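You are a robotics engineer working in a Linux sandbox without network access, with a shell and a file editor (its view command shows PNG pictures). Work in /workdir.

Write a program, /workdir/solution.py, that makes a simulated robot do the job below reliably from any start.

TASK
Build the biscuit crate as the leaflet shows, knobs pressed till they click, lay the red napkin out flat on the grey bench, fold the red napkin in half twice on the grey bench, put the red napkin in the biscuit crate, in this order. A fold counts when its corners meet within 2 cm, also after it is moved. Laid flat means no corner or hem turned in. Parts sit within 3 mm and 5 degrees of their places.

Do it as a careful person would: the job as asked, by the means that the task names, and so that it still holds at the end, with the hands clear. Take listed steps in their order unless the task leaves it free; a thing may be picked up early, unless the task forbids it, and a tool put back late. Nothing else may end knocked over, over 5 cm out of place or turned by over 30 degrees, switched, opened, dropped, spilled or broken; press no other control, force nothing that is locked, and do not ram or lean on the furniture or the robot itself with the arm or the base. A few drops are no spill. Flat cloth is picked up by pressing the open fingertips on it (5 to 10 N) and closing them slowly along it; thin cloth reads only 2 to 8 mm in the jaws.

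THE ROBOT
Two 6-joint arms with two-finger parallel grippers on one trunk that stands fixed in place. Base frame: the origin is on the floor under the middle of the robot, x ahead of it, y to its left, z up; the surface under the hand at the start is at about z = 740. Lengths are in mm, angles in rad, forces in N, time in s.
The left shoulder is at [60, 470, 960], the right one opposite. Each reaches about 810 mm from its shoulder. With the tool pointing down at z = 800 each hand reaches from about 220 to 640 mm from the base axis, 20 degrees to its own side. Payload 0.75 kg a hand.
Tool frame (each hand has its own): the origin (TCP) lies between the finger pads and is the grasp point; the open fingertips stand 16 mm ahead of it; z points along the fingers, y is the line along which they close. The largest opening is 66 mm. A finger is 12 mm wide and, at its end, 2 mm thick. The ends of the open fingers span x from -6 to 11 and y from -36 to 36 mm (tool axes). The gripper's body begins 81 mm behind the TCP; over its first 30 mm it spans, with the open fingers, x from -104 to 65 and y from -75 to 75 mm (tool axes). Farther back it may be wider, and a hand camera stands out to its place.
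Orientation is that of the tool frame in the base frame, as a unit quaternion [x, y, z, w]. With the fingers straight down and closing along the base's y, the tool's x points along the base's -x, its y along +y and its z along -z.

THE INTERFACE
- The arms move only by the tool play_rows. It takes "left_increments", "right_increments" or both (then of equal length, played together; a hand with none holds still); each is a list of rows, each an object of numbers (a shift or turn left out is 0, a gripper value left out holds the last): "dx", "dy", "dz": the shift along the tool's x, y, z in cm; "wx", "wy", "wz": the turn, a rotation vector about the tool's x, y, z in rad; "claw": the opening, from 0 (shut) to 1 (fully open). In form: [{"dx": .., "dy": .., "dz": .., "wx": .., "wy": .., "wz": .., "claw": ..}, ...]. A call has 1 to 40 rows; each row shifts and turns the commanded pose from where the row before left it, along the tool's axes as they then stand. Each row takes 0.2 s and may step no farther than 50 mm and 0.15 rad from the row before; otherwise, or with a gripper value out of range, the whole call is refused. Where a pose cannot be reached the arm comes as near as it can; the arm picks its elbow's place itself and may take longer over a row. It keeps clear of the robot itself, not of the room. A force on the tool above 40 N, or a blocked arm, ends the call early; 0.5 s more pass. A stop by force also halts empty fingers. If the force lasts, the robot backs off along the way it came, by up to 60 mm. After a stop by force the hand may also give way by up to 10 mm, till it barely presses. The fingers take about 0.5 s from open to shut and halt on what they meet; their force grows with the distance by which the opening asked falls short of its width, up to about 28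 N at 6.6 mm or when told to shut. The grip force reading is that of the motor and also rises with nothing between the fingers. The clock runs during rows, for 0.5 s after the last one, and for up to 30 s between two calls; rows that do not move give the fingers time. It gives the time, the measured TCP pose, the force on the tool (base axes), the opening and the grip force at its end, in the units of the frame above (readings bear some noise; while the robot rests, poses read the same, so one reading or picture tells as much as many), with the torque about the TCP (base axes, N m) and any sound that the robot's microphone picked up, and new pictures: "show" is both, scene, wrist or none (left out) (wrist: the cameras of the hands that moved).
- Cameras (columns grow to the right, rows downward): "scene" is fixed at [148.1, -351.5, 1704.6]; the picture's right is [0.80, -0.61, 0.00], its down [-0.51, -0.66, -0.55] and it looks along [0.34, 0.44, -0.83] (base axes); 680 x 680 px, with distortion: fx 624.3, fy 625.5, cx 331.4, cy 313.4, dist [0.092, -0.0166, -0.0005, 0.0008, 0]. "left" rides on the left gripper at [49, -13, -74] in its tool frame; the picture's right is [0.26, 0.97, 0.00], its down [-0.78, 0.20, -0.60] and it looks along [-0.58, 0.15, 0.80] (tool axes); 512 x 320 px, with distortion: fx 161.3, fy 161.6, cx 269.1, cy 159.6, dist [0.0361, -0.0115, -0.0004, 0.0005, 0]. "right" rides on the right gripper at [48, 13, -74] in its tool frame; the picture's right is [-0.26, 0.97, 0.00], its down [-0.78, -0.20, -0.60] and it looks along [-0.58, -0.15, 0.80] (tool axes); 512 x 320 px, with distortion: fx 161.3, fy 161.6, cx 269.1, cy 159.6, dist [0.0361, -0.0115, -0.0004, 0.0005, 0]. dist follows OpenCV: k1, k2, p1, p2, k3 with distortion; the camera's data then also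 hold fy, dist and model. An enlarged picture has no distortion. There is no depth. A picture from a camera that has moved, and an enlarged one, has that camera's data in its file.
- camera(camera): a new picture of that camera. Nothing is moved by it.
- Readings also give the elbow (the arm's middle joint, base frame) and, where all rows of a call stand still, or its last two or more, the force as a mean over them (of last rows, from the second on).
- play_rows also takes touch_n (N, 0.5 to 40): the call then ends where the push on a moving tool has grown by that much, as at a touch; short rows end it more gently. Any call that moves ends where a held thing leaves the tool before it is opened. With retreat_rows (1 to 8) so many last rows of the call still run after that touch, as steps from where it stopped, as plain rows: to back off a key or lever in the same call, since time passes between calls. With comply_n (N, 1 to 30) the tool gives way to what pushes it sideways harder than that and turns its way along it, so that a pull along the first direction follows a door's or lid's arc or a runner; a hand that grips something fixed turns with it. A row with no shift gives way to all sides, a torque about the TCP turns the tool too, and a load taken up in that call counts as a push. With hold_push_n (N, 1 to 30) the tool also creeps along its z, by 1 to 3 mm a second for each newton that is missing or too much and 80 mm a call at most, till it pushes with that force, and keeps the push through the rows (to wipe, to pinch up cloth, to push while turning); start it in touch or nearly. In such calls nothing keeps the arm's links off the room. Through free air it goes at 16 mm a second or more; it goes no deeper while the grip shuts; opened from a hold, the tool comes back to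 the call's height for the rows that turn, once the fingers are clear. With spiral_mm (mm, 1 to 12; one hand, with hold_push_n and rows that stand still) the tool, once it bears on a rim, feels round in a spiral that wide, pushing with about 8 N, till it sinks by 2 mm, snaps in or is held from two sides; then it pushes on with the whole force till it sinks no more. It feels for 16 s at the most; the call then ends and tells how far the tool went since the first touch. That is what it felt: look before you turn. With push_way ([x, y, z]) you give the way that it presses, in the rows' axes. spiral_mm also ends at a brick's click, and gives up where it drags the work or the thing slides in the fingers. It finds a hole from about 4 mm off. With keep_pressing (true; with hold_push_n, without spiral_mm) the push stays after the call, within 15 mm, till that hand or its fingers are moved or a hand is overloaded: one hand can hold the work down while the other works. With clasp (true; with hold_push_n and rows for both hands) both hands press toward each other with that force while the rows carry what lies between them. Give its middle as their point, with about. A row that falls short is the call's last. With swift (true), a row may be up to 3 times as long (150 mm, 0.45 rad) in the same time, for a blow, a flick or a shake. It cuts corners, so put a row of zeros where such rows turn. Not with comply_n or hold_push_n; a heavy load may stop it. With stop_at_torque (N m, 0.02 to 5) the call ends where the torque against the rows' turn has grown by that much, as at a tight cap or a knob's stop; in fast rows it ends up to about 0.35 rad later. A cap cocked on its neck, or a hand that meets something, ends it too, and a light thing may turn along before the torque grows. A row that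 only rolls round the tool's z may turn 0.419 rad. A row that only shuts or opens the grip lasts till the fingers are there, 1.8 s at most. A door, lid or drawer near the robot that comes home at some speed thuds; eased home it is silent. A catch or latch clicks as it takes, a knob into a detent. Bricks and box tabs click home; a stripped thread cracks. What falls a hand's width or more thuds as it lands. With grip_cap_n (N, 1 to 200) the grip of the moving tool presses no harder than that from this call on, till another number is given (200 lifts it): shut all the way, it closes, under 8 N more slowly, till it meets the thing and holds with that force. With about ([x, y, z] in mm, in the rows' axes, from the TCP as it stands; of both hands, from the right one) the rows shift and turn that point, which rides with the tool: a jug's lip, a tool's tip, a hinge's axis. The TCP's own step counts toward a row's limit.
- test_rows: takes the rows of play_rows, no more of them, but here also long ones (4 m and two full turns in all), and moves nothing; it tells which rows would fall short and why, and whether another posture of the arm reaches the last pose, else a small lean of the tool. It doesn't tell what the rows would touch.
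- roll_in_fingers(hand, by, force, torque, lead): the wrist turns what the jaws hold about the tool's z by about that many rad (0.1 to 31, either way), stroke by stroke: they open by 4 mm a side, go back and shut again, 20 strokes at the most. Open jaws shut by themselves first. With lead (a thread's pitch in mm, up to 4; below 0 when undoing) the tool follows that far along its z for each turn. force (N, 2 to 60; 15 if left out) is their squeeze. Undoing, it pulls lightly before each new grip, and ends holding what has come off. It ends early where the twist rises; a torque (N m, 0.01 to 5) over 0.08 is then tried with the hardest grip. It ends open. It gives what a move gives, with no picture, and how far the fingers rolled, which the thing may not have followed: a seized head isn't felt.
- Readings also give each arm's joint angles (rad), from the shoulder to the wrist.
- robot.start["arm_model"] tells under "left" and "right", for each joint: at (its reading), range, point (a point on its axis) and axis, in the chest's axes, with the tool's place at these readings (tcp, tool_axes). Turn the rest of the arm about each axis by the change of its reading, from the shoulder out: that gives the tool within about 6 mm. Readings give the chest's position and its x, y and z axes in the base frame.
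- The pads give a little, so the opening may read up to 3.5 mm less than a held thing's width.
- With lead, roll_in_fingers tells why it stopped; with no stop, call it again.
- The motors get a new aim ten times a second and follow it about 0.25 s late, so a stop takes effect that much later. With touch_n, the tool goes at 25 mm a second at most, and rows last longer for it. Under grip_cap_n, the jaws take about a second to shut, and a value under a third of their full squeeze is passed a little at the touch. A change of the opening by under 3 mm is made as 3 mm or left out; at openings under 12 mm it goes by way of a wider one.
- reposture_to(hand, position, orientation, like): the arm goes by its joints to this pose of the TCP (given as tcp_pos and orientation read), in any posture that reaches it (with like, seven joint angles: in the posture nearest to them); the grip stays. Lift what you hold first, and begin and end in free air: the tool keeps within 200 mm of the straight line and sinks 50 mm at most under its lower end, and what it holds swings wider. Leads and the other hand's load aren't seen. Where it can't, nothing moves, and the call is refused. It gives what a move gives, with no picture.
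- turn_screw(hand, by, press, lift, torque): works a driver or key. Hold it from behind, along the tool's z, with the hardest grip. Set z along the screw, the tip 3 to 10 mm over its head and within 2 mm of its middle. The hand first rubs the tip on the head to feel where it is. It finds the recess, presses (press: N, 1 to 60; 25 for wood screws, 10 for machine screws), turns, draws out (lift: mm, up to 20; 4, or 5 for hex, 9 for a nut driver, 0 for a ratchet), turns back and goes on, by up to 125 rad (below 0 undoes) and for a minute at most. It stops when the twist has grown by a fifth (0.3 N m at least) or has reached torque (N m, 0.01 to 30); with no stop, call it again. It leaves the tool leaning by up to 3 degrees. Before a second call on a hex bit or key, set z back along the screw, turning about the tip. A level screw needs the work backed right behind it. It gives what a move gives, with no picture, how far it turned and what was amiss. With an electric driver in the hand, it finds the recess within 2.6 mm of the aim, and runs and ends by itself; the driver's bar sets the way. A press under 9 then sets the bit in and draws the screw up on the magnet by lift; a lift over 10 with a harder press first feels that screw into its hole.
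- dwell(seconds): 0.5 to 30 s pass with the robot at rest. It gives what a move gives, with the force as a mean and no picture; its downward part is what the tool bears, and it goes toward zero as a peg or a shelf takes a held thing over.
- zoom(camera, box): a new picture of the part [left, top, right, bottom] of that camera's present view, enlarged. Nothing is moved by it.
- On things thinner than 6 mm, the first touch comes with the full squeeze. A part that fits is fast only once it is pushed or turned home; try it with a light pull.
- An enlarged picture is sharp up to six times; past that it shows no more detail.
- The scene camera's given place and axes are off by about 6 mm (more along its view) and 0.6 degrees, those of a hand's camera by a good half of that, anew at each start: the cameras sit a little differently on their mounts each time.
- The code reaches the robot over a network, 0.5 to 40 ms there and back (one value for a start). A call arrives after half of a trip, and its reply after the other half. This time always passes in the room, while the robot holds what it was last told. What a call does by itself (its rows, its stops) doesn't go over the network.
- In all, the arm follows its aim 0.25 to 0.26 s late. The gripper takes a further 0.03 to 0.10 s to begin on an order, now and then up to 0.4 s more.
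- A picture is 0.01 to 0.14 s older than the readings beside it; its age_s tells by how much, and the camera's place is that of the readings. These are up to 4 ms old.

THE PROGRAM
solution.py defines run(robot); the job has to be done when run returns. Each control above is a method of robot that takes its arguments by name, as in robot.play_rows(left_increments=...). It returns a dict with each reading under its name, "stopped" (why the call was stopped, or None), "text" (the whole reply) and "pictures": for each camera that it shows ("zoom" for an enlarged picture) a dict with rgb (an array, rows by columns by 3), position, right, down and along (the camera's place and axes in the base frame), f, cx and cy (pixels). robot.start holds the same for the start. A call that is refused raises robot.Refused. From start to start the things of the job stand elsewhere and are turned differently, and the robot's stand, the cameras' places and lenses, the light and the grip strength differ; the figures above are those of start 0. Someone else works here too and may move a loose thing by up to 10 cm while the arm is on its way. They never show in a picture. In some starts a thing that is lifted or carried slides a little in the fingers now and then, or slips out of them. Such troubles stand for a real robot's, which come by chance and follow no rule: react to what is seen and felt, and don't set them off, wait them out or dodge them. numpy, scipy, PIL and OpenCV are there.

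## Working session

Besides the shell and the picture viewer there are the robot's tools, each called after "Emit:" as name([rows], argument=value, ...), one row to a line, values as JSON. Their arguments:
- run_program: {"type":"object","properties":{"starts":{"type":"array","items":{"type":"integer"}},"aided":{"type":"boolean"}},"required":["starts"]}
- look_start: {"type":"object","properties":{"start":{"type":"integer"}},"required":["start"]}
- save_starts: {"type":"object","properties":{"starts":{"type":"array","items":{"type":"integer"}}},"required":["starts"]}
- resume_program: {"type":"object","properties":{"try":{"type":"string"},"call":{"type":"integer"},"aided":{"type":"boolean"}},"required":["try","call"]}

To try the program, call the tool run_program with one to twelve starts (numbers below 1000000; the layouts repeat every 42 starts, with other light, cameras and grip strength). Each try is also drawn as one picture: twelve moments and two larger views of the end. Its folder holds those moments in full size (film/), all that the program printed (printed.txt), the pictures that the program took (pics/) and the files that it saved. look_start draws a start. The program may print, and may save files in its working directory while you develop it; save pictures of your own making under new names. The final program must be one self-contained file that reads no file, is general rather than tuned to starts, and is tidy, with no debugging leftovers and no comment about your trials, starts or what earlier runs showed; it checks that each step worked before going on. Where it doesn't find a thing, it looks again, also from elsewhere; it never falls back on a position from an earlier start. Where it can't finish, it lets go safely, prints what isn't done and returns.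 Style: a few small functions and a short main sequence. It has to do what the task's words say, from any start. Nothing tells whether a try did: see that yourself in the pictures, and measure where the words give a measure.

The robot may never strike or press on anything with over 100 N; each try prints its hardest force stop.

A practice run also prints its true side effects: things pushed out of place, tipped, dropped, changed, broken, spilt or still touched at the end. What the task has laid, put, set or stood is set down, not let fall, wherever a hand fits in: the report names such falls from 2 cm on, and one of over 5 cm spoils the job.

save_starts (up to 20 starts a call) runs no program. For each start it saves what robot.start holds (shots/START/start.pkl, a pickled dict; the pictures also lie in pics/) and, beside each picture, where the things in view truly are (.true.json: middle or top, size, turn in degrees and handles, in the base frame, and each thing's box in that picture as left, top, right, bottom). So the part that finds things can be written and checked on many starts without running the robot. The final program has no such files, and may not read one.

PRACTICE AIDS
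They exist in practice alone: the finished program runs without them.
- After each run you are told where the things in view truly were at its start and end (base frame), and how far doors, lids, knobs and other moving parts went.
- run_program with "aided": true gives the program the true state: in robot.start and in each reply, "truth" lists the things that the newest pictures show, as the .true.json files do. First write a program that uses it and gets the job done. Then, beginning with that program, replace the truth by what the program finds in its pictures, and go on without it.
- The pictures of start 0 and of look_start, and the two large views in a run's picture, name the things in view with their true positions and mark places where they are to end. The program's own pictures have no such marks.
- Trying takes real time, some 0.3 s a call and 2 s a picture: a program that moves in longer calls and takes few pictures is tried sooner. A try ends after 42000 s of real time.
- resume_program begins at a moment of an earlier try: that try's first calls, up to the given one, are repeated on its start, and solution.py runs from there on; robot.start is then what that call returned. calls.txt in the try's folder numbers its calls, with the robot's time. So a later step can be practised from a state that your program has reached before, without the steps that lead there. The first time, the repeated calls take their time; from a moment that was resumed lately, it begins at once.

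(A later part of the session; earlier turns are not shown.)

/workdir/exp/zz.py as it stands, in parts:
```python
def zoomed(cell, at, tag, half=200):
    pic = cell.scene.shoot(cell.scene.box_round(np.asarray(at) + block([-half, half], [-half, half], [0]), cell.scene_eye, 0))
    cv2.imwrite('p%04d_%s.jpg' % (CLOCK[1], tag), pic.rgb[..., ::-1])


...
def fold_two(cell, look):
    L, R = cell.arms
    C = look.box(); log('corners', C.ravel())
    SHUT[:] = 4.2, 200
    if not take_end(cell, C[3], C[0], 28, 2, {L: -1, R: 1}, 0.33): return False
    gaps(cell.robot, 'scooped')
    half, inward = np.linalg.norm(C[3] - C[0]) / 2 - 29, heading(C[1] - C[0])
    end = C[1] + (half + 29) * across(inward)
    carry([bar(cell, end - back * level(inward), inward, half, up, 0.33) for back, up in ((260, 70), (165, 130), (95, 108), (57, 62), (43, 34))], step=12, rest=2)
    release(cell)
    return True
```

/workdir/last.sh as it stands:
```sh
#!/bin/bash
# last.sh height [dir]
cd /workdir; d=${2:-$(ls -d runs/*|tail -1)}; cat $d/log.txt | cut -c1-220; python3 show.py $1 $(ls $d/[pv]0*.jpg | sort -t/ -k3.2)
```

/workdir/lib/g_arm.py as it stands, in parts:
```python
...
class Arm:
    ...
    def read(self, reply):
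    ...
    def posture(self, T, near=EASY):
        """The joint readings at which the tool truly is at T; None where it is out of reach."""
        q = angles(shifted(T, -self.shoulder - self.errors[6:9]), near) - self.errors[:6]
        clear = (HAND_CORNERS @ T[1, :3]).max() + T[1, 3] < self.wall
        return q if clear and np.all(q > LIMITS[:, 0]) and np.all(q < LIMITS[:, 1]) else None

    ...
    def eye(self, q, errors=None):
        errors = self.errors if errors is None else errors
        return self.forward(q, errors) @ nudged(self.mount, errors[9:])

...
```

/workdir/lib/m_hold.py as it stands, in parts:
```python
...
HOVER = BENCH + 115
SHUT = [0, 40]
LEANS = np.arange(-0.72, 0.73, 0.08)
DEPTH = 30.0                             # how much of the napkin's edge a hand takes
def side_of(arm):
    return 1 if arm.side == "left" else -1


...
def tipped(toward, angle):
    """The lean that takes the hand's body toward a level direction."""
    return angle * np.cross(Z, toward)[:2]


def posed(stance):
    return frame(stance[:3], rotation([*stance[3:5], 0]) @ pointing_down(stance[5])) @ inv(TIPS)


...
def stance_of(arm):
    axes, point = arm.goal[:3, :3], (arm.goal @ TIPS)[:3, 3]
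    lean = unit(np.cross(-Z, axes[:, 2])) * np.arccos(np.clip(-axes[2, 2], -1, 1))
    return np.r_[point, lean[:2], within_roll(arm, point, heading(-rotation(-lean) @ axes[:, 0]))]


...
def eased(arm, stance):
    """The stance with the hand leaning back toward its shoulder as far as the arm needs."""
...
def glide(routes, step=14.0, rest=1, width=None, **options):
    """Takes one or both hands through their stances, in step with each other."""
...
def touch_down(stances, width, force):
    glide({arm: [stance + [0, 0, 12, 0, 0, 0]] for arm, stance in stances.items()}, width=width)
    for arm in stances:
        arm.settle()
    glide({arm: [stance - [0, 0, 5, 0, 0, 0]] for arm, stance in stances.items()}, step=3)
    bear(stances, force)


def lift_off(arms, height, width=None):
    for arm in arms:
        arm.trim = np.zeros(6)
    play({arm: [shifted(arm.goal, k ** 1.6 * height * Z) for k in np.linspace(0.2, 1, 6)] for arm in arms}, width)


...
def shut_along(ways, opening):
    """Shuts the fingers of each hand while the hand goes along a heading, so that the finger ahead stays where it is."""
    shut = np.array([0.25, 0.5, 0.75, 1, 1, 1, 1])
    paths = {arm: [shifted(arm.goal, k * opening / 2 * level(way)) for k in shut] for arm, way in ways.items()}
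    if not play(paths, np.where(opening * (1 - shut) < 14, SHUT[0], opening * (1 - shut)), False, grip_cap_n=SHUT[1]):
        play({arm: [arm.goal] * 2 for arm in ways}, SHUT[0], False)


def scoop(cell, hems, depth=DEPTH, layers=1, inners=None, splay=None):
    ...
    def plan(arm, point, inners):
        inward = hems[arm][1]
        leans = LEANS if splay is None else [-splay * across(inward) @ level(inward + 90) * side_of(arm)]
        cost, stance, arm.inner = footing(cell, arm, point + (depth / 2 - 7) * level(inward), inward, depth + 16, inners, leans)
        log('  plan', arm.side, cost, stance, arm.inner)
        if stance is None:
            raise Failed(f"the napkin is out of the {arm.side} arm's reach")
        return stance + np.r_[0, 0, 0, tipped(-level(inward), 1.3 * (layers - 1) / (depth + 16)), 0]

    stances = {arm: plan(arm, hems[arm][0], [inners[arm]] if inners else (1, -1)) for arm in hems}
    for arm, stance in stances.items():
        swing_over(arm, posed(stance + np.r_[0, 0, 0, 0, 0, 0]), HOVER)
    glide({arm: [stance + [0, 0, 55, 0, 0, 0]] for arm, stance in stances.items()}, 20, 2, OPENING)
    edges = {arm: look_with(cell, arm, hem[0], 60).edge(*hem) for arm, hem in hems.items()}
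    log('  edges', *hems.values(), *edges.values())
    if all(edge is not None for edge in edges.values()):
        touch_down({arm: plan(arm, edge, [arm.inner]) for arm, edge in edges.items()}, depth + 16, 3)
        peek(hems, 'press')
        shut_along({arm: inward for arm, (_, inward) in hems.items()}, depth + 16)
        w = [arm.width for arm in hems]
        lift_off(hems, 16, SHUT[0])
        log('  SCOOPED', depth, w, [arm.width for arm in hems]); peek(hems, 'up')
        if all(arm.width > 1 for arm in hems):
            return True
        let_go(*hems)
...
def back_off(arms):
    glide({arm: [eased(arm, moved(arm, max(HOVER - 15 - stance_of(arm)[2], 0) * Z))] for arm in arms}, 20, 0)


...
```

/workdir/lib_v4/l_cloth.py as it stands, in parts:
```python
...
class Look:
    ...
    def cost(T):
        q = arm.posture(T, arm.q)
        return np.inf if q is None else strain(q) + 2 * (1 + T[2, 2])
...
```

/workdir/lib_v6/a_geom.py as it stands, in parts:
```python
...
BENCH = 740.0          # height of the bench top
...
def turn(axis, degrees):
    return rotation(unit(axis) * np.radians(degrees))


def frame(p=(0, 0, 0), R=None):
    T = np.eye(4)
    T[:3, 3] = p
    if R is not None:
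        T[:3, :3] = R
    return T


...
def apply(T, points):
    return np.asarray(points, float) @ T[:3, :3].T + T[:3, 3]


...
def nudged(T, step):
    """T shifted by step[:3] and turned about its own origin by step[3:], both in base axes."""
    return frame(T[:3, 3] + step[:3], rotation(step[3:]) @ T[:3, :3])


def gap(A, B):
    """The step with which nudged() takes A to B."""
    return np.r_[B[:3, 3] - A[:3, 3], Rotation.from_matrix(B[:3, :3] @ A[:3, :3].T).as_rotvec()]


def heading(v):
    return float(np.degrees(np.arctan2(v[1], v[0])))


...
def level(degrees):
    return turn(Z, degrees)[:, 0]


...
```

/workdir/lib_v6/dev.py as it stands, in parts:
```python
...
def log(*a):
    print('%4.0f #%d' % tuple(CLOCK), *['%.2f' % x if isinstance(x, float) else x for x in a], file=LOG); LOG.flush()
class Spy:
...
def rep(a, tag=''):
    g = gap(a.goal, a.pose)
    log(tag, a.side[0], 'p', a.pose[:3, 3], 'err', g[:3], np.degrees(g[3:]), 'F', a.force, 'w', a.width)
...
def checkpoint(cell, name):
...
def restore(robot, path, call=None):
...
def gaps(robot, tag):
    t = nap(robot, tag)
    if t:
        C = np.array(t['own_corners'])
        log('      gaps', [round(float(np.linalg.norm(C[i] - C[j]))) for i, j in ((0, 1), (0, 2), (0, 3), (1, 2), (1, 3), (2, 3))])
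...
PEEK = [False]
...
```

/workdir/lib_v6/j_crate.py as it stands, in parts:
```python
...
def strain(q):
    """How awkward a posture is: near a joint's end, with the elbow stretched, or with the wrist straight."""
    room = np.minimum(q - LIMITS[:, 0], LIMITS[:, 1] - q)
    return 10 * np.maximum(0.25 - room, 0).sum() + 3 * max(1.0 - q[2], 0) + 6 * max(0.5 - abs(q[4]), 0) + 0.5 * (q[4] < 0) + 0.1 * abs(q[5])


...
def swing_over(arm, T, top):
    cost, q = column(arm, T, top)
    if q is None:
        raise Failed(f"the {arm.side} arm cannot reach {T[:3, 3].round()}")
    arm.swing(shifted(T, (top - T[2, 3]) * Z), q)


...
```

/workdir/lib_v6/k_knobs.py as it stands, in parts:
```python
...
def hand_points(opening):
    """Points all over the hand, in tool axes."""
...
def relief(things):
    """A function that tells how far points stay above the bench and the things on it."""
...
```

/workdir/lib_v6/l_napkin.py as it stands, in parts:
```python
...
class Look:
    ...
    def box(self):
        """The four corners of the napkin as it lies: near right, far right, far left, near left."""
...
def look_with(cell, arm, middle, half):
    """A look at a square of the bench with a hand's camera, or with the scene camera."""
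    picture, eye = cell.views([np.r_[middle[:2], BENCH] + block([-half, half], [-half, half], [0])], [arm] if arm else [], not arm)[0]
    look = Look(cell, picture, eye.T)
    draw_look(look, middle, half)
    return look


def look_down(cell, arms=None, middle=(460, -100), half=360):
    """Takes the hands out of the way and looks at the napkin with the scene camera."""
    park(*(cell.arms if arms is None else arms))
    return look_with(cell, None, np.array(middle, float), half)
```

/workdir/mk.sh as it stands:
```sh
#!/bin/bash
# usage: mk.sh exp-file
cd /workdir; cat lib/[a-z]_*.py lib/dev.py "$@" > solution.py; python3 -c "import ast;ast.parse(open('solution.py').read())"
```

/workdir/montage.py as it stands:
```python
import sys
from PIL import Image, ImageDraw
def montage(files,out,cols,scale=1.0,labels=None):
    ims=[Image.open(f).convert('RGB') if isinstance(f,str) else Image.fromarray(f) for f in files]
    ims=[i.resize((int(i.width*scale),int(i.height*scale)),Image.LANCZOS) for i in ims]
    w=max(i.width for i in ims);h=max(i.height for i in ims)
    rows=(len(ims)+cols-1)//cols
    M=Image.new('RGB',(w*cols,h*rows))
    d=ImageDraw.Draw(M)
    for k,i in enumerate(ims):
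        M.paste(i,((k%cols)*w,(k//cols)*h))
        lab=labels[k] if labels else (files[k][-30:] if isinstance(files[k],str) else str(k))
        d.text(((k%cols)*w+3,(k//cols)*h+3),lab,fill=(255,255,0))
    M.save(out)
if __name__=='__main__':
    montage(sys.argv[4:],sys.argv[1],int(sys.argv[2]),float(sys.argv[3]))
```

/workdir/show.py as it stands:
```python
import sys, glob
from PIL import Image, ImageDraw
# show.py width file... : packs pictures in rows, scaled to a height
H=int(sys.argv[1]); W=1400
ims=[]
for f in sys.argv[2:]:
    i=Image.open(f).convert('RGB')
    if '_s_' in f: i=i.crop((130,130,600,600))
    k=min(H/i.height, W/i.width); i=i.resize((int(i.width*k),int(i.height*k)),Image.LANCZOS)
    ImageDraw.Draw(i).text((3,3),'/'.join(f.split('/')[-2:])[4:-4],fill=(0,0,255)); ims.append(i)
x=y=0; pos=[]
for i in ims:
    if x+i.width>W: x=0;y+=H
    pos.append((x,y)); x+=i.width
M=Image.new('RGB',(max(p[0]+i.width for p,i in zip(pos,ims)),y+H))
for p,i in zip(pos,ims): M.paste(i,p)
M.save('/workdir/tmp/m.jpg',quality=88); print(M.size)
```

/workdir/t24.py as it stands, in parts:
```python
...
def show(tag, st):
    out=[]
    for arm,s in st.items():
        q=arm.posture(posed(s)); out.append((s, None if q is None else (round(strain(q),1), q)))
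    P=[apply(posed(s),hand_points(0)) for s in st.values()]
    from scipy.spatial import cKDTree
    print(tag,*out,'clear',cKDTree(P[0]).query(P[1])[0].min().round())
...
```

View /workdir/tmp/m.jpg

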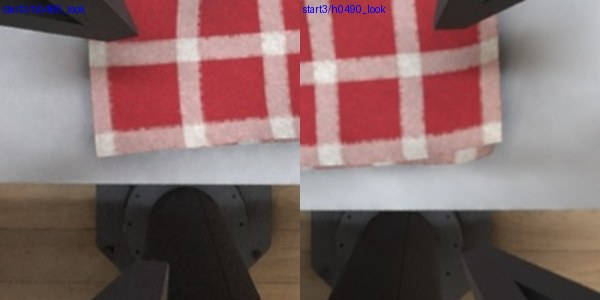

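```bash
cd /workdir && cat > exp/s2.py <<'E'


def turn_strip(cell, look, yaws=(90, 90)):
    C = look.box(); log(C.ravel())
    start = frame(C.mean(0), turn(Z, heading(C[1] + C[2] - C[0] - C[3])))
    goal = frame([446, 0, BENCH + 1], turn(Z, -90))
    spots = {cell.left: np.array([15, 105, 0]), cell.right: np.array([-35, -115, 0])}
    routes = {arm: [] for arm in spots}
    for k in np.linspace(0, 1, 10):
        T = nudged(start, k * gap(start, goal))
        for (arm, spot), yaw in zip(spots.items(), yaws):
            routes[arm].append(eased(arm, np.r_[apply(T, spot * (1 + 0.02 * k))[:2], BENCH + 3, 0, 0, yaw + heading(T[:, 0])]))
    for arm, route in routes.items():
        log(arm.side, route[0], route[-1])
        swing_over(arm, posed(route[0]), HOVER)
    touch_down({arm: route[0] for arm, route in routes.items()}, 0, 1.5)
    z = {arm: stance_of(arm)[2] - route[0][2] for arm, route in routes.items()}; log(z.values())
    for part in (slice(1, 5), slice(5, 10)):
        glide({arm: [s + [0, 0, z[arm], 0, 0, 0] for s in route[part]] for arm, route in routes.items()}, 8)
        [rep(a) for a in routes]; gaps(cell.robot, '!drawn')
    lift_off(cell.arms, 60)
    back_off(cell.arms)


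def run(robot):
    robot = Spy(robot)
    cell = restore(robot, '/workdir/runs/039_start3/flat.pkl', 455); L, R = cell.arms
    cell.room_over = relief(cell.things)
    look = look_with(cell, None, np.array([440., 0]), 260); gaps(robot, 'strip')
    turn_strip(cell, look, (90, 90))
    look = look_down(cell, None, (440, 0), 260); gaps(robot, 'shifted'); zoomed(cell, look.points.mean(0), 'shifted')
    checkpoint(cell, 'strip')
    PEEK[0] = True
    fold_two(cell, look)
    look = look_down(cell, None, (480, -50), 200); gaps(robot, 'fold2'); zoomed(cell, look.points.mean(0), 'fold2', 120)
    checkpoint(cell, 'fold2')
E
cat t24.py; cat fake.py
```

```text
exec(open('fake.py').read())
exec(open('exp/z.py').read())
def show(tag, st):
    out=[]
    for arm,s in st.items():
        q=arm.posture(posed(s)); out.append((s, None if q is None else (round(strain(q),1), q)))
    P=[apply(posed(s),hand_points(0)) for s in st.values()]
    from scipy.spatial import cKDTree
    print(tag,*out,'clear',cKDTree(P[0]).query(P[1])[0].min().round())
for inn in ((-1,-1),(1,1)):
  L.inner,R.inner=inn
  print(inn, 'cam dir', [(-posed(s)[:3,0]*-1).round(1) for s in bar(cell,np.array([300,0,0]),0,135,10).values()])
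L.inner,R.inner=1,1
for along,up in ((40,325),(-25,320),(55,255),(140,205),(200,145),(100,110),(30,14)):
    show((along,up),bar(cell,np.array([440,-135+along,0]),90,135,up))
L.inner,R.inner=-1,1
for y in (-53,-20):
  for along,up in ((8,2),(130,290),(40,325),(-25,320),(200,145),(30,14)):
    show((along,up),bar(cell,np.array([295+along,y,0]),0,52,up,0.33))
exec(open('load.py').read())
class FakeRobot:
    start = pickle.load(open('shots/3/start.pkl','rb'))
cell = Cell(FakeRobot); L, R = cell.arms
cell.room_over = relief([])
```

```bash
cd /workdir && cat load.py; cat > t25.py <<'E'
exec(open('fake.py').read())
from scipy.spatial import cKDTree
start = frame([505,12,741], np.eye(3)); goal = frame([446, 0, BENCH + 1], turn(Z, -90))
spots = {L: np.array([15, 105, 0]), R: np.array([-35, -115, 0])}
for yaws in itertools.product((-90,-45,0,45,90), (45,90,135,180)):
    clear=[];cost=[]
    for k in np.linspace(0,1,5):
        T = nudged(start, k * gap(start, goal))
        S=[eased(arm, np.r_[apply(T, spot)[:2], BENCH + 3, 0, 0, yaw + heading(T[:, 0])]) for (arm, spot), yaw in zip(spots.items(), yaws)]
        Q=[a.posture(posed(s)) for a,s in zip(cell.arms,S)]
        cost.append([9 if q is None else round(strain(q),1) for q in Q])
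        P=[apply(posed(s),hand_points(0)) for s in S]
        clear.append(int(cKDTree(P[0]).query(P[1])[0].min()))
    print(yaws, clear, np.max(cost,0), S[0][3:5], S[1][3:5], P[1][:,0].min().round())
E
python3 t25.py
```

```text
import glob
for _f in sorted(glob.glob('/workdir/lib/[a-z]_*.py')):
    exec(compile(open(_f).read(), _f, 'exec'))
import pickle, json, time
from PIL import Image
from montage import montage
np.set_printoptions(precision=2, suppress=True, linewidth=200, legacy="1.25")
def pic_of(d,white=(1,1,1)):
    E=d['eye']
    return Picture(dict(rgb=d['rgb'],f=d['f'],cx=d['centre'][0],cy=d['centre'][1],right=E[:3,0],down=E[:3,1],along=E[:3,2],position=E[:3,3]),d.get('white',white))
def overlay(pic,eye,things,up=1,others=()):
    im=cv2.resize(pic.rgb,None,fx=up,fy=up,interpolation=cv2.INTER_CUBIC).copy()
    for t in things:
        pts,px,n,free=visible_edges(t,list(things)+list(others),pic,eye,False)
        for p,f in zip(px,free):
            x,y=(p*up).astype(int); im[y:y+1+(up>1),x:x+1+(up>1)]=(0,255,255) if f else (0,0,255)
    return im
def rectify(pic,eye,T,origin,u,v,ur,vr,k=12,grid=2):
    us=np.arange(ur[0],ur[1],1/k); vs=np.arange(vr[1],vr[0],-1/k)
    P=np.array(origin,float)+us[None,:,None]*np.array(u)+vs[:,None,None]*np.array(v)
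    px=(pic.project(apply(T,P),eye)-0.5).astype(np.float32)
    im=cv2.remap(pic.rgb,px,None,cv2.INTER_CUBIC).copy()
    for a in range(int(np.ceil(ur[0])),int(ur[1])+1):
        if a%grid: continue
        x=int((a-ur[0])*k)
        for b in range(int(np.ceil(vr[0])),int(vr[1])+1):
            if b%grid: continue
            y=int((vr[1]-b)*k); cv2.circle(im,(x,y),1 if (a%10==0 or b%10==0) else 0,(0,0,255),-1)
        if a%(5*grid)==0 or grid<=2 and a%4==0: cv2.putText(im,str(a),(x-8,im.shape[0]-4),0,0.35,(0,0,0),1)
    for b in range(int(np.ceil(vr[0])),int(vr[1])+1):
        if b%(5*grid)==0 or grid<=2 and b%4==0: cv2.putText(im,str(b),(1,int((vr[1]-b)*k)+3),0,0.35,(0,0,0),1)
    return im
def log(*a): print(*['%.2f' % x if isinstance(x, float) else x for x in a])
class NoCell: things=[]
def look_of(d): return Look(NoCell, pic_of(d), d['eye'])
(-90, 45) [3, 18, 10, 1, 5] [2.  0.2] [-0.42 -0.43] [ 0.11 -0.06] 253.0
(-90, 90) [1, 1, 2, 1, 0] [2.  0.1] [-0.42 -0.43] [ 0.16 -0.09] 256.0
(-90, 135) [34, 26, 2, 0, 2] [2.  0.2] [-0.42 -0.43] [ 0.16 -0.09] 248.0
(-90, 180) [27, 24, 8, 0, 1] [2.  0.2] [-0.42 -0.43] [ 0.16 -0.09] 242.0
(-45, 45) [41, 15, 2, 1, 1] [2.1 0.2] [-0.42 -0.43] [ 0.11 -0.06] 253.0
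(-45, 90) [33, 26, 1, 1, 0] [2.1 0.1] [-0.42 -0.43] [ 0.16 -0.09] 256.0
(-45, 135) [84, 64, 40, 18, 0] [2.1 0.2] [-0.42 -0.43] [ 0.16 -0.09] 248.0
(-45, 180) [73, 71, 46, 24, 3] [2.1 0.2] [-0.42 -0.43] [ 0.16 -0.09] 242.0
(0, 45) [47, 46, 45, 38, 16] [1.9 0.2] [-0.46 -0.47] [ 0.11 -0.06] 253.0
(0, 90) [31, 24, 9, 3, 1] [1.9 0.1] [-0.46 -0.47] [ 0.16 -0.09] 256.0
(0, 135) [77, 71, 55, 15, 1] [1.9 0.2] [-0.46 -0.47] [ 0.16 -0.09] 248.0
(0, 180) [71, 69, 56, 34, 30] [1.9 0.2] [-0.46 -0.47] [ 0.16 -0.09] 242.0
(45, 45) [56, 49, 43, 33, 12] [1.8 0.2] [-0.46 -0.47] [ 0.11 -0.06] 253.0
(45, 90) [39, 33, 17, 0, 1] [1.8 0.1] [-0.46 -0.47] [ 0.16 -0.09] 256.0
(45, 135) [86, 78, 54, 13, 0] [1.8 0.2] [-0.46 -0.47] [ 0.16 -0.09] 248.0
(45, 180) [79, 78, 64, 41, 17] [1.8 0.2] [-0.46 -0.47] [ 0.16 -0.09] 242.0
(90, 45) [61, 54, 51, 40, 32] [1.9 0.2] [-0.46 -0.47] [ 0.11 -0.06] 253.0
(90, 90) [44, 36, 23, 9, 1] [1.9 0.1] [-0.46 -0.47] [ 0.16 -0.09] 256.0
(90, 135) [90, 76, 60, 24, 0] [1.9 0.2] [-0.46 -0.47] [ 0.16 -0.09] 248.0
(90, 180) [84, 82, 69, 50, 33] [1.9 0.2] [-0.46 -0.47] [ 0.16 -0.09] 242.0
```

```bash
cd /workdir && cat > t25.py <<'E'
exec(open('fake.py').read())
from scipy.spatial import cKDTree
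start = frame([505,12,741], np.eye(3)); goal = frame([446, 20, BENCH + 1], turn(Z, -90))
spots = {L: np.array([0, 110, 0]), R: np.array([-30, -120, 0])}
for yaws in itertools.product((0,45,90), (45,135,180)):
  for ll,lr in ((0,0.3),(0.25,0.3)):
    clear=[];cost=[]
    for k in np.linspace(0,1,5):
        T = nudged(start, k * gap(start, goal))
        S=[eased(arm, np.r_[apply(T, spot)[:2], BENCH + 3, tipped(side_of(arm)*Y,l), yaw + heading(T[:, 0])]) for (arm, spot), yaw,l in zip(spots.items(), yaws,(ll,lr))]
        Q=[a.posture(posed(s)) for a,s in zip(cell.arms,S)]
        cost.append([9 if q is None else round(strain(q),1) for q in Q])
        P=[apply(posed(s),hand_points(0)) for s in S]
        clear.append(int(cKDTree(P[0]).query(P[1])[0].min()))
    print(yaws,ll,lr, clear, np.max(cost,0), S[0][3:5], S[1][3:5], P[1][:,0].min().round())
E
python3 t25.py
```

```text
(0, 45) 0 0.3 [89, 93, 88, 60, 36] [1.  0.2] [-0.4  -0.44] [0.3 0. ] 254.0
(0, 45) 0.25 0.3 [105, 109, 108, 73, 44] [1.1 0.2] [-0.53 -0.31] [0.3 0. ] 254.0
(0, 135) 0 0.3 [109, 94, 76, 44, 1] [1.  0.2] [-0.4  -0.44] [0.3 0. ] 254.0
(0, 135) 0.25 0.3 [126, 114, 89, 59, 17] [1.1 0.2] [-0.53 -0.31] [0.3 0. ] 254.0
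(0, 180) 0 0.3 [108, 103, 85, 55, 31] [1. 1.] [-0.4  -0.44] [0.3 0. ] 247.0
(0, 180) 0.25 0.3 [124, 123, 104, 71, 40] [1.1 1. ] [-0.53 -0.31] [0.3 0. ] 247.0
(45, 45) 0 0.3 [95, 95, 91, 69, 36] [1.  0.2] [-0.4  -0.44] [0.3 0. ] 254.0
(45, 45) 0.25 0.3 [112, 112, 108, 81, 52] [1.1 0.2] [-0.53 -0.31] [0.3 0. ] 254.0
(45, 135) 0 0.3 [117, 102, 78, 34, 0] [1.  0.2] [-0.4  -0.44] [0.3 0. ] 254.0
(45, 135) 0.25 0.3 [135, 122, 98, 61, 17] [1.1 0.2] [-0.53 -0.31] [0.3 0. ] 254.0
(45, 180) 0 0.3 [116, 112, 93, 62, 35] [1. 1.] [-0.4  -0.44] [0.3 0. ] 247.0
(45, 180) 0.25 0.3 [131, 130, 112, 78, 46] [1.1 1. ] [-0.53 -0.31] [0.3 0. ] 247.0
(90, 45) 0 0.3 [102, 103, 99, 74, 44] [1.  0.2] [-0.4  -0.44] [0.3 0. ] 254.0
(90, 45) 0.25 0.3 [119, 118, 114, 87, 57] [1.1 0.2] [-0.53 -0.31] [0.3 0. ] 254.0
(90, 135) 0 0.3 [115, 104, 89, 47, 1] [1.  0.2] [-0.4  -0.44] [0.3 0. ] 254.0
(90, 135) 0.25 0.3 [135, 124, 103, 71, 22] [1.1 0.2] [-0.53 -0.31] [0.3 0. ] 254.0
(90, 180) 0 0.3 [122, 117, 99, 69, 42] [1. 1.] [-0.4  -0.44] [0.3 0. ] 247.0
(90, 180) 0.25 0.3 [137, 135, 117, 85, 53] [1.1 1. ] [-0.53 -0.31] [0.3 0. ] 247.0
```

```bash
cd /workdir && python3 - <<'E'
s=open('exp/s2.py').read()
s=s.replace("frame([446, 0,","frame([446, 15,").replace("[15, 105, 0]","[0, 110, 0]").replace("[-35, -115, 0]","[-30, -120, 0]").replace("BENCH + 3, 0, 0, yaw","BENCH + 3, tipped(side_of(arm) * Y, 0.28), yaw").replace("look, (90, 90))","look, (90, 45))")
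open('exp/s2.py','w').write(s)
E
./mk.sh exp/zz.py exp/s2.py
```

```text
(no output)
```

Emit:
resume_program(try="055_start3", call=455, aided=true)

```text
start 3: the program ran to its end; ended at 710 s after 53 calls; force stops 0; side effects: none; picture: runs/059_start3/film.png
truly, at the start (base frame, mm): crate base middle [493.0, 64.0, 779.0], turned -78.0 degrees; green fir side middle [475.0, 405.0, 773.0], turned 0.0 degrees; red star side middle [475.0, 370.0, 773.0], turned 0.0 degrees; cream arched side middle [475.0, 335.0, 784.0], turned 0.0 degrees; green fir side middle [475.0, 300.0, 773.0], turned 0.0 degrees; handle rail middle [475.0, 486.0, 781.0], turned 0.0 degrees; handle rail middle [475.0, 443.0, 781.0], turned 0.0 degrees; red corner knob middle [303.0, 489.0, 759.0], turned -78.0 degrees; red corner knob middle [277.0, 421.0, 752.0], turned 149.0 degrees; red corner knob middle [320.0, 347.0, 759.0], turned -102.0 degrees; red corner knob middle [268.0, 248.0, 750.0], turned -119.0 degrees; red napkin middle [428.0, -245.0, 756.0], its own corners [[388.0, -284.0, 741.0], [329.0, -239.0, 754.0], [415.0, -145.0, 741.0], [532.0, -329.0, 741.0]], 35% lying open; grey bench top [645.0, 30.0, 740.0], turned 90.0 degrees; biscuit crate top [493.0, 64.0, 749.0], turned -78.0 degrees; crate parts board middle [450.0, 390.0, 750.0], turned -90.0 degrees
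truly, at the end (base frame, mm): crate base middle [366.0, -367.0, 779.0], turned -87.0 degrees; green fir side middle [475.0, 405.0, 773.0], turned 0.0 degrees; red star side middle [475.0, 370.0, 773.0], turned 0.0 degrees; cream arched side middle [475.0, 335.0, 784.0], turned 0.0 degrees; green fir side middle [475.0, 300.0, 773.0], turned 0.0 degrees; handle rail middle [475.0, 486.0, 781.0], turned 0.0 degrees; handle rail middle [475.0, 443.0, 781.0], turned 0.0 degrees; red corner knob middle [303.0, 489.0, 759.0], turned -78.0 degrees; red corner knob middle [277.0, 421.0, 752.0], turned 149.0 degrees; red corner knob middle [320.0, 347.0, 759.0], turned -102.0 degrees; red corner knob middle [268.0, 248.0, 750.0], turned -119.0 degrees; red napkin middle [500.0, 12.0, 746.0], its own corners [[609.0, -40.0, 741.0], [416.0, -103.0, 741.0], [536.0, -38.0, 749.0], [612.0, -43.0, 751.0]], 33% lying open; grey bench top [645.0, 30.0, 740.0], turned 90.0 degrees; crate parts board middle [450.0, 390.0, 750.0], turned -90.0 degrees
```

```bash
cd /workdir && ./last.sh 280
```

```text
 648 #458    NAP strip [[576, 177, 741], [582, -149, 751], [588, -144, 753], [580, 182, 750]] 0.51 754.00
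 648 #458       gaps [326, 321, 11, 8, 331, 326]
 648 #458 [ 430.9 -159.5  741.   593.2 -154.7  741.   581.   184.5  741.   415.7  180.6  741. ]
 648 #458 left [502.2 122.7 743.   -0.3   0.   91.5] [558.2  15.  743.   -0.6  -0.4   0. ]
 650 #459 right [ 478.4 -108.   743.     0.3    0.    46.5] [323.6  45.6 743.    0.3   0.  -45. ]
 660 #465 dict_values([np.float64(-1.2311877948149004), np.float64(-1.900723343910272)])
 664 #466  l p [549.1 108.4 755.4] err [ 0.6 -0.7  0.1] [-0.1  0.  -0.2] F [-6.2  4.3  6.9] w 0.00
 664 #466  r p [383.5 -66.6 756.4] err [ 0.8 -1.5 -0.2] [-0.1  0.  -0.1] F [ 8.3  8.1 -5.2] w 0.00
 664 #467    NAP !drawn [[639, 100, 741], [440, -161, 751], [448, -161, 752], [644, 101, 751]] 0.51 755.00
 664 #467       gaps [328, 324, 11, 8, 332, 327]
 668 #468  l p [558.1  26.9 756.5] err [1.6 2.7 1.3] [-0.2  0.1  0.6] F [-2.4  3.2  7.7] w 0.00
 668 #468  r p [328.3  36.7 756.4] err [ 2.1 -1.9  0.7] [-0.1 -0.1 -0. ] F [-4.  -8.9  6.9] w 0.00
 668 #469    NAP !drawn [[622, -40, 741], [293, -68, 751], [299, -73, 752], [626, -43, 751]] 0.51 754.00
 668 #469       gaps [330, 325, 11, 8, 334, 328]
 676 #475    NAP shifted [[620, -42, 741], [293, -67, 751], [298, -73, 751], [624, -44, 751]] 0.50 754.00
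 676 #475       gaps [328, 324, 11, 8, 332, 327]
 676 #476 CHECKPOINT strip
 676 #476 corners [288.3 -74.7 741.  627.  -43.9 741.  612.3 118.1 741.  273.2  91.3 741. ]
 676 #476   plan left 0.93 [284.7  64.2 743.6  -0.3  -0.   95.2] -1
 676 #476   plan right 0.66 [294.7 -46.  743.6   0.3   0.  -84.8] 1
 682 #481   edges (array([275.8,  63.4, 741. ]), 5.196960715114287) (array([285.8, -46.8, 741. ]), 5.196960715114287) [273.3  63.2 741. ] [285.3 -46.8 741. ]
 682 #481   plan left 0.95 [282.2  64.  743.6  -0.3  -0.   95.2] -1
 682 #481   plan right 0.66 [294.2 -46.  743.6   0.3   0.  -84.8] 1
 689 #487     press l p [280.9  72.3 758. ] err [-0.2 -0.4 -0.1] [ 0.  -0.  -0.4] F [-5.1  9.8  8.7] w 48.10
 689 #488     press r p [295.2 -53.8 755.5] err [0.5 0.9 0. ] [ 0.4 -0.5 -0.2] F [-1.4 -2.5 11.3] w 47.70
 692 #489    STOP play_rows stopped in row 6 (right hand): the held thing left the tool; the commanded pose is now the measured one
 695 #491   SCOOPED 32.00 [4.5, 4.6] [4.5, 4.5]
 695 #492     up l p [302.9  71.5 772.3] err [-0.2 -1.  -1.7] [ 0.1  0.4 -0.1] F [ 1.2 -1.6 -7.2] w 4.50
 695 #493     up r p [311.9 -50.9 768.2] err [-1.3 -1.4 -4. ] [-0.5  0.2  0. ] F [ 6.9  7.1 -8.3] w 4.50
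 695 #494    NAP scooped [[609, -40, 741], [288, -63, 752], [308, -68, 749], [613, -43, 751]] 0.47 774.00
 695 #494       gaps [322, 302, 11, 21, 326, 306]
 702 #496    NAP over [[609, -40, 741], [416, -103, 741], [571, -44, 760], [613, -44, 746]] 0.33 779.00
 702 #496       gaps [203, 43, 8, 167, 206, 44]
 702 #496   over l p [565.9 101.8 779.4] err [-2.3  2.  -6.7] [0.4 0.5 0.2] F [-5.3  2.7  3.2] w 4.50
 702 #496   over r p [575.6 -34.4 775.9] err [-1.8 -3.1 -8. ] [-1.   0.7 -0.1] F [-12.4  -7.    4.7] w 4.60
 702 #497     over l p [565.9 101.8 779.4] err [-2.3  2.  -6.7] [0.4 0.5 0.2] F [-5.3  2.7  3.2] w 4.50
 702 #498     over r p [575.6 -34.4 775.9] err [-1.8 -3.1 -8. ] [-1.   0.7 -0.1] F [-12.4  -7.    4.7] w 4.60
 704 #500    NAP open [[609, -40, 741], [416, -103, 741], [562, -42, 757], [613, -43, 751]] 0.33 778.00
 704 #500       gaps [203, 50, 11, 159, 206, 51]
 704 #501     open l p [567.  101.4 779.1] err [-1.2  1.6 -7. ] [0.3 0.4 0.1] F [-13.2   7.4   3.3] w 60.10
 704 #502     open r p [578.4 -33.  781.3] err [ 1.  -1.6 -2.6] [-0.1 -0.3 -0. ] F [15.8  9.4 -5.9] w 60.30
 710 #507    NAP fold2 [[609, -40, 741], [416, -103, 741], [536, -38, 749], [612, -43, 751]] 0.33 778.00
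 710 #507       gaps [203, 73, 11, 137, 205, 76]
 710 #508 CHECKPOINT fold2
(1400, 1400)
```

View /workdir/tmp/m.jpg

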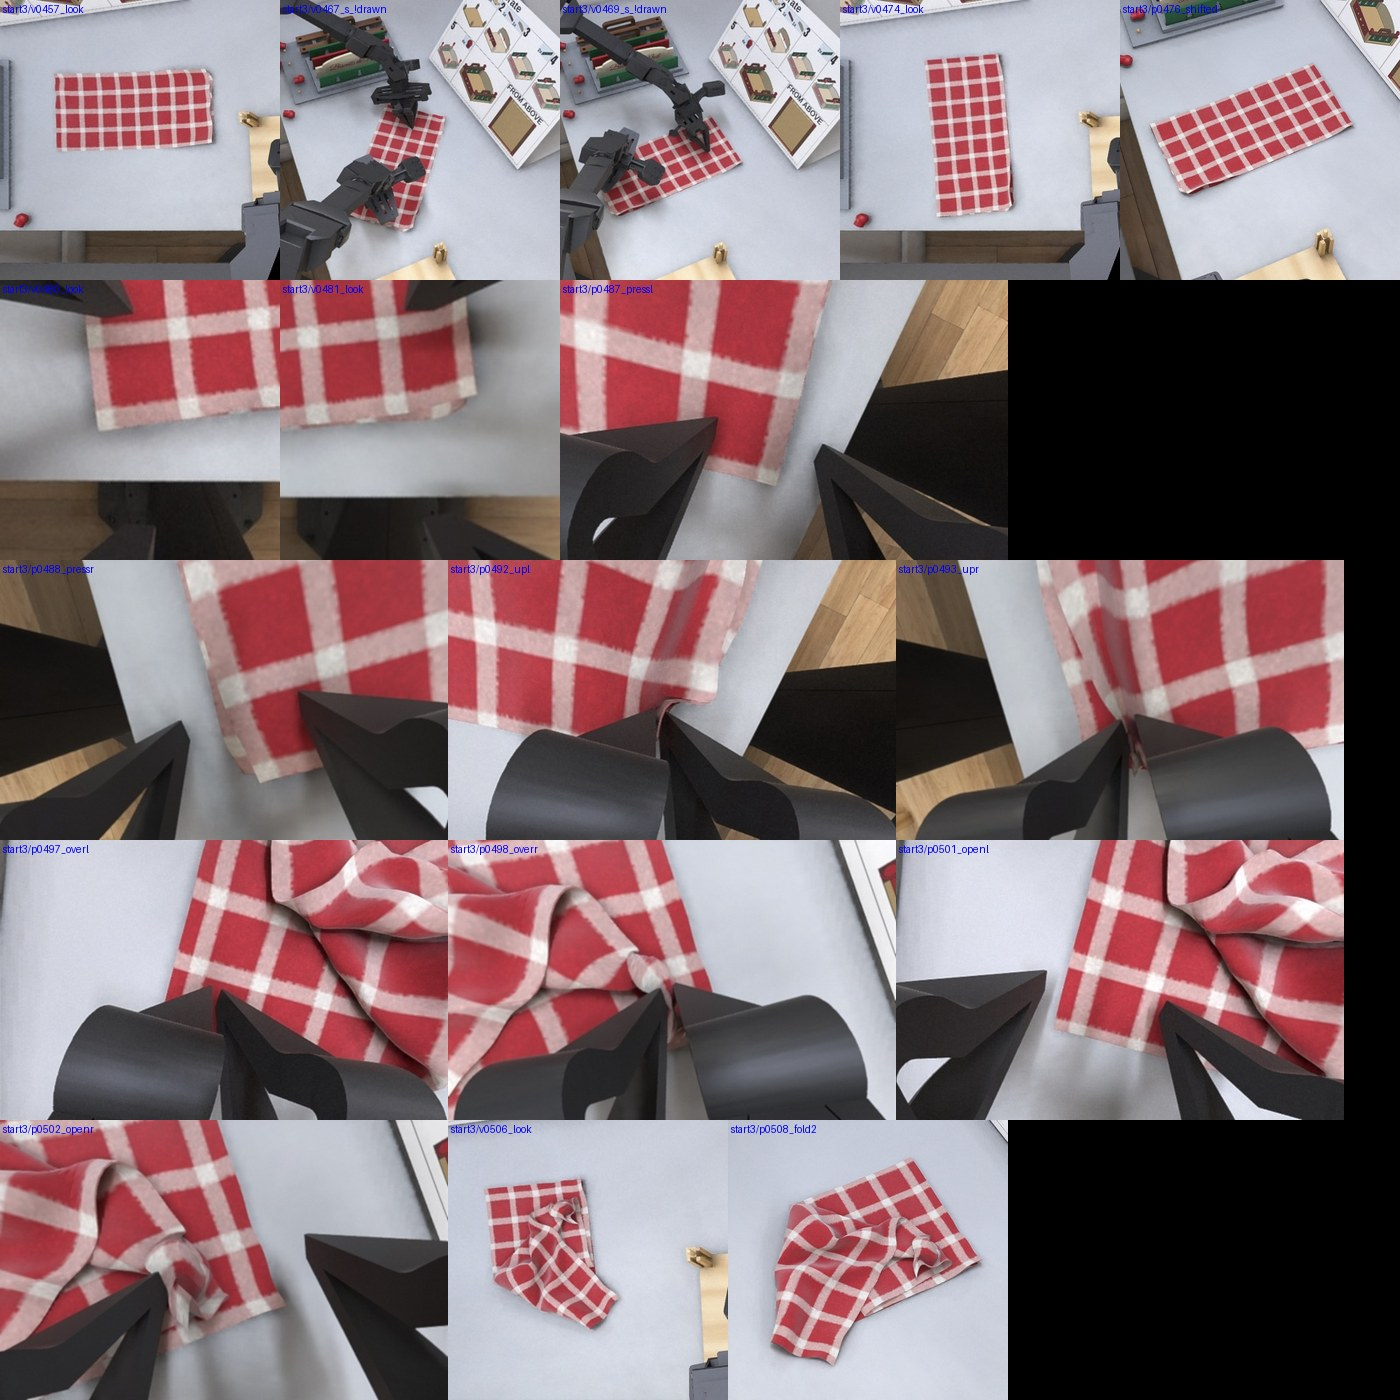

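```bash
cd /workdir && python3 - <<'E'
s=open('lib/m_hold.py').read()
s=s.replace("1.3 * (layers - 1) / (depth + 16)","P['tilt'] * (layers - 1) / (depth + 16)").replace("SHUT = [0, 40]","SHUT = [0, 40]\nP = dict(tilt=1.3, force=3, sink=0)")
s=s.replace("depth + 16, 3)","depth + 16, P['force'])").replace("k * opening / 2 * level(way))","k * (opening / 2 * level(way) - P['sink'] * Z))")
open('lib/m_hold.py','w').write(s)
open('lib/dev.py','a').write('''def next_params():
    import json
    todo = json.load(open('/workdir/tmp/params.json')); json.dump(todo[1:], open('/workdir/tmp/params.json', 'w'))
    P.update(todo[0]); log('PARAMS', todo[0])
''')
s=open('exp/zz.py').read()
s=s.replace("SHUT[:] = 4.2, 200","SHUT[:] = P['w'], 200")
open('exp/zz.py','w').write(s)
import json
json.dump([dict(w=3,tilt=4,sink=2),dict(w=1.5,tilt=4,sink=2),dict(w=3,tilt=7,sink=3.5,force=5)],open('tmp/params.json','w'))
E
cat > exp/s3.py <<'E'


def run(robot):
    robot = Spy(robot)
    cell = restore(robot, '/workdir/runs/059_start3/strip.pkl'); L, R = cell.arms
    cell.room_over = relief(cell.things); next_params()
    look = look_with(cell, None, np.array([440., 0]), 260)
    PEEK[0] = True
    fold_two(cell, look)
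    look = look_down(cell, None, (480, -50), 200); gaps(robot, 'fold2'); zoomed(cell, look.points.mean(0), 'fold2', 120)
    checkpoint(cell, 'fold2')
E
./mk.sh exp/zz.py exp/s3.py
cat > lastn.sh <<'E'
#!/bin/bash
# lastn.sh N height 'grep pattern' 'picture pattern'
cd /workdir; ds=$(ls -d runs/*|tail -$1); fs=""
for d in $ds; do echo "== $d"; grep -E "$3" $d/log.txt | cut -c1-200; fs="$fs $(ls $d/[pv]0*.jpg | sort -t/ -k3.2 | grep -E "$4")"; done; python3 show.py $2 $fs
E
chmod +x lastn.sh
```

```text
(no output)
```

Emit:
resume_program(try="059_start3", call=476, aided=true)

```text
start 3: the program ran to its end; ended at 708 s after 32 calls; force stops 0; side effects: none; picture: runs/060_start3/film.png
truly, at the start (base frame, mm): crate base middle [493.0, 64.0, 779.0], turned -78.0 degrees; green fir side middle [475.0, 405.0, 773.0], turned 0.0 degrees; red star side middle [475.0, 370.0, 773.0], turned 0.0 degrees; cream arched side middle [475.0, 335.0, 784.0], turned 0.0 degrees; green fir side middle [475.0, 300.0, 773.0], turned 0.0 degrees; handle rail middle [475.0, 486.0, 781.0], turned 0.0 degrees; handle rail middle [475.0, 443.0, 781.0], turned 0.0 degrees; red corner knob middle [303.0, 489.0, 759.0], turned -78.0 degrees; red corner knob middle [277.0, 421.0, 752.0], turned 149.0 degrees; red corner knob middle [320.0, 347.0, 759.0], turned -102.0 degrees; red corner knob middle [268.0, 248.0, 750.0], turned -119.0 degrees; red napkin middle [428.0, -245.0, 756.0], its own corners [[388.0, -284.0, 741.0], [329.0, -239.0, 754.0], [415.0, -145.0, 741.0], [532.0, -329.0, 741.0]], 35% lying open; grey bench top [645.0, 30.0, 740.0], turned 90.0 degrees; biscuit crate top [493.0, 64.0, 749.0], turned -78.0 degrees; crate parts board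 middle [450.0, 390.0, 750.0], turned -90.0 degrees
truly, at the end (base frame, mm): crate base middle [366.0, -367.0, 779.0], turned -87.0 degrees; green fir side middle [475.0, 405.0, 773.0], turned 0.0 degrees; red star side middle [475.0, 370.0, 773.0], turned 0.0 degrees; cream arched side middle [475.0, 335.0, 784.0], turned 0.0 degrees; green fir side middle [475.0, 300.0, 773.0], turned 0.0 degrees; handle rail middle [475.0, 486.0, 781.0], turned 0.0 degrees; handle rail middle [475.0, 443.0, 781.0], turned 0.0 degrees; red corner knob middle [303.0, 489.0, 759.0], turned -78.0 degrees; red corner knob middle [277.0, 421.0, 752.0], turned 149.0 degrees; red corner knob middle [320.0, 347.0, 759.0], turned -102.0 degrees; red corner knob middle [268.0, 248.0, 750.0], turned -119.0 degrees; red napkin middle [517.0, 31.0, 744.0], its own corners [[610.0, -46.0, 741.0], [422.0, 90.0, 751.0], [610.0, -45.0, 746.0], [614.0, -51.0, 741.0]], 27% lying open; grey bench top [645.0, 30.0, 740.0], turned 90.0 degrees; crate parts board middle [450.0, 390.0, 750.0], turned -90.0 degrees
```

Emit:
resume_program(try="059_start3", call=476, aided=true)

```text
start 3: the program ran to its end; ended at 708 s after 32 calls; force stops 0; side effects: none; picture: runs/061_start3/film.png
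truly, at the start (base frame, mm): crate base middle [493.0, 64.0, 779.0], turned -78.0 degrees; green fir side middle [475.0, 405.0, 773.0], turned 0.0 degrees; red star side middle [475.0, 370.0, 773.0], turned 0.0 degrees; cream arched side middle [475.0, 335.0, 784.0], turned 0.0 degrees; green fir side middle [475.0, 300.0, 773.0], turned 0.0 degrees; handle rail middle [475.0, 486.0, 781.0], turned 0.0 degrees; handle rail middle [475.0, 443.0, 781.0], turned 0.0 degrees; red corner knob middle [303.0, 489.0, 759.0], turned -78.0 degrees; red corner knob middle [277.0, 421.0, 752.0], turned 149.0 degrees; red corner knob middle [320.0, 347.0, 759.0], turned -102.0 degrees; red corner knob middle [268.0, 248.0, 750.0], turned -119.0 degrees; red napkin middle [428.0, -245.0, 756.0], its own corners [[388.0, -284.0, 741.0], [329.0, -239.0, 754.0], [415.0, -145.0, 741.0], [532.0, -329.0, 741.0]], 35% lying open; grey bench top [645.0, 30.0, 740.0], turned 90.0 degrees; biscuit crate top [493.0, 64.0, 749.0], turned -78.0 degrees; crate parts board middle [450.0, 390.0, 750.0], turned -90.0 degrees
truly, at the end (base frame, mm): crate base middle [366.0, -367.0, 779.0], turned -87.0 degrees; green fir side middle [475.0, 405.0, 773.0], turned 0.0 degrees; red star side middle [475.0, 370.0, 773.0], turned 0.0 degrees; cream arched side middle [475.0, 335.0, 784.0], turned 0.0 degrees; green fir side middle [475.0, 300.0, 773.0], turned 0.0 degrees; handle rail middle [475.0, 486.0, 781.0], turned 0.0 degrees; handle rail middle [475.0, 443.0, 781.0], turned 0.0 degrees; red corner knob middle [303.0, 489.0, 759.0], turned -78.0 degrees; red corner knob middle [277.0, 421.0, 752.0], turned 149.0 degrees; red corner knob middle [320.0, 347.0, 759.0], turned -102.0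 degrees; red corner knob middle [268.0, 248.0, 750.0], turned -119.0 degrees; red napkin middle [529.0, 35.0, 747.0], its own corners [[609.0, -46.0, 741.0], [474.0, 106.0, 758.0], [561.0, -53.0, 748.0], [611.0, -49.0, 752.0]], 24% lying open; grey bench top [645.0, 30.0, 740.0], turned 90.0 degrees; crate parts board middle [450.0, 390.0, 750.0], turned -90.0 degrees
```

Emit:
resume_program(try="059_start3", call=476, aided=true)

```text
start 3: the program ran to its end; ended at 709 s after 33 calls; force stops 1, the hardest at 47 N; side effects: none; picture: runs/062_start3/film.png
truly, at the start (base frame, mm): crate base middle [493.0, 64.0, 779.0], turned -78.0 degrees; green fir side middle [475.0, 405.0, 773.0], turned 0.0 degrees; red star side middle [475.0, 370.0, 773.0], turned 0.0 degrees; cream arched side middle [475.0, 335.0, 784.0], turned 0.0 degrees; green fir side middle [475.0, 300.0, 773.0], turned 0.0 degrees; handle rail middle [475.0, 486.0, 781.0], turned 0.0 degrees; handle rail middle [475.0, 443.0, 781.0], turned 0.0 degrees; red corner knob middle [303.0, 489.0, 759.0], turned -78.0 degrees; red corner knob middle [277.0, 421.0, 752.0], turned 149.0 degrees; red corner knob middle [320.0, 347.0, 759.0], turned -102.0 degrees; red corner knob middle [268.0, 248.0, 750.0], turned -119.0 degrees; red napkin middle [428.0, -245.0, 756.0], its own corners [[388.0, -284.0, 741.0], [329.0, -239.0, 754.0], [415.0, -145.0, 741.0], [532.0, -329.0, 741.0]], 35% lying open; grey bench top [645.0, 30.0, 740.0], turned 90.0 degrees; biscuit crate top [493.0, 64.0, 749.0], turned -78.0 degrees; crate parts board middle [450.0, 390.0, 750.0], turned -90.0 degrees
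truly, at the end (base frame, mm): crate base middle [366.0, -367.0, 779.0], turned -87.0 degrees; green fir side middle [475.0, 405.0, 773.0], turned 0.0 degrees; red star side middle [475.0, 370.0, 773.0], turned 0.0 degrees; cream arched side middle [475.0, 335.0, 784.0], turned 0.0 degrees; green fir side middle [475.0, 300.0, 773.0], turned 0.0 degrees; handle rail middle [475.0, 486.0, 781.0], turned 0.0 degrees; handle rail middle [475.0, 443.0, 781.0], turned 0.0 degrees; red corner knob middle [303.0, 489.0, 759.0], turned -78.0 degrees; red corner knob middle [277.0, 421.0, 752.0], turned 149.0 degrees; red corner knob middle [320.0, 347.0, 759.0], turned -102.0 degrees; red corner knob middle [268.0, 248.0, 750.0], turned -119.0 degrees; red napkin middle [443.0, 19.0, 742.0], its own corners [[613.0, -39.0, 741.0], [286.0, -68.0, 749.0], [294.0, -75.0, 748.0], [617.0, -40.0, 750.0]], 50% lying open; grey bench top [645.0, 30.0, 740.0], turned 90.0 degrees; crate parts board middle [450.0, 390.0, 750.0], turned -90.0 degrees
```

```bash
cd /workdir && ./lastn.sh 3 220 'PARAMS|STOP|SCOOPED|NAP' 'up|fold2'
```

```text
== runs/060_start3
   0 #476 PARAMS {'w': 3, 'tilt': 4, 'sink': 2}
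 693 #491   SCOOPED 32.00 [5.2, 2.2] [5.2, 2.2]
 693 #494    NAP scooped [[610, -46, 741], [299, -62, 751], [321, -72, 771], [613, -49, 751]] 0.47 773.00
 701 #496    NAP over [[610, -46, 741], [422, 91, 750], [577, -50, 776], [613, -50, 750]] 0.27 788.00
 702 #500    NAP open [[610, -46, 741], [422, 90, 751], [610, -45, 746], [614, -51, 741]] 0.27 765.00
 708 #507    NAP fold2 [[610, -46, 741], [422, 90, 751], [610, -45, 746], [614, -51, 741]] 0.27 765.00
== runs/061_start3
   0 #476 PARAMS {'w': 1.5, 'tilt': 4, 'sink': 2}
 693 #491   SCOOPED 32.00 [3.1, 1.6] [3.0, 1.6]
 693 #494    NAP scooped [[610, -45, 741], [295, -60, 750], [315, -72, 766], [613, -48, 751]] 0.46 776.00
 701 #496    NAP over [[609, -46, 741], [474, 106, 758], [577, -47, 772], [611, -49, 751]] 0.24 791.00
 702 #500    NAP open [[609, -46, 741], [474, 106, 758], [560, -53, 747], [611, -49, 751]] 0.24 783.00
 708 #507    NAP fold2 [[609, -46, 741], [474, 106, 758], [561, -53, 748], [611, -49, 752]] 0.24 786.00
== runs/062_start3
   0 #476 PARAMS {'w': 3, 'tilt': 7, 'sink': 3.5, 'force': 5}
 691 #490    STOP play_rows stopped in row 4 (right hand): the force on the tool passed its limit at 47 N (the readings are from after the stop); the commanded pose is now the me
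 692 #491    STOP play_rows stopped in row 2 (left hand): the held thing left the tool; the commanded pose is now the measured one
 694 #492   SCOOPED 32.00 [2.1, 2.2] [1.9, 1.9]
 694 #495    NAP scooped [[613, -39, 741], [286, -68, 749], [294, -75, 748], [617, -40, 750]] 0.50 751.00
 702 #497    NAP over [[613, -39, 741], [286, -68, 749], [294, -75, 748], [617, -40, 750]] 0.50 751.00
 703 #501    NAP open [[613, -39, 741], [286, -68, 749], [294, -75, 748], [617, -40, 750]] 0.50 751.00
 709 #508    NAP fold2 [[613, -39, 741], [286, -68, 749], [294, -75, 748], [617, -40, 750]] 0.50 751.00
(1276, 660)
```

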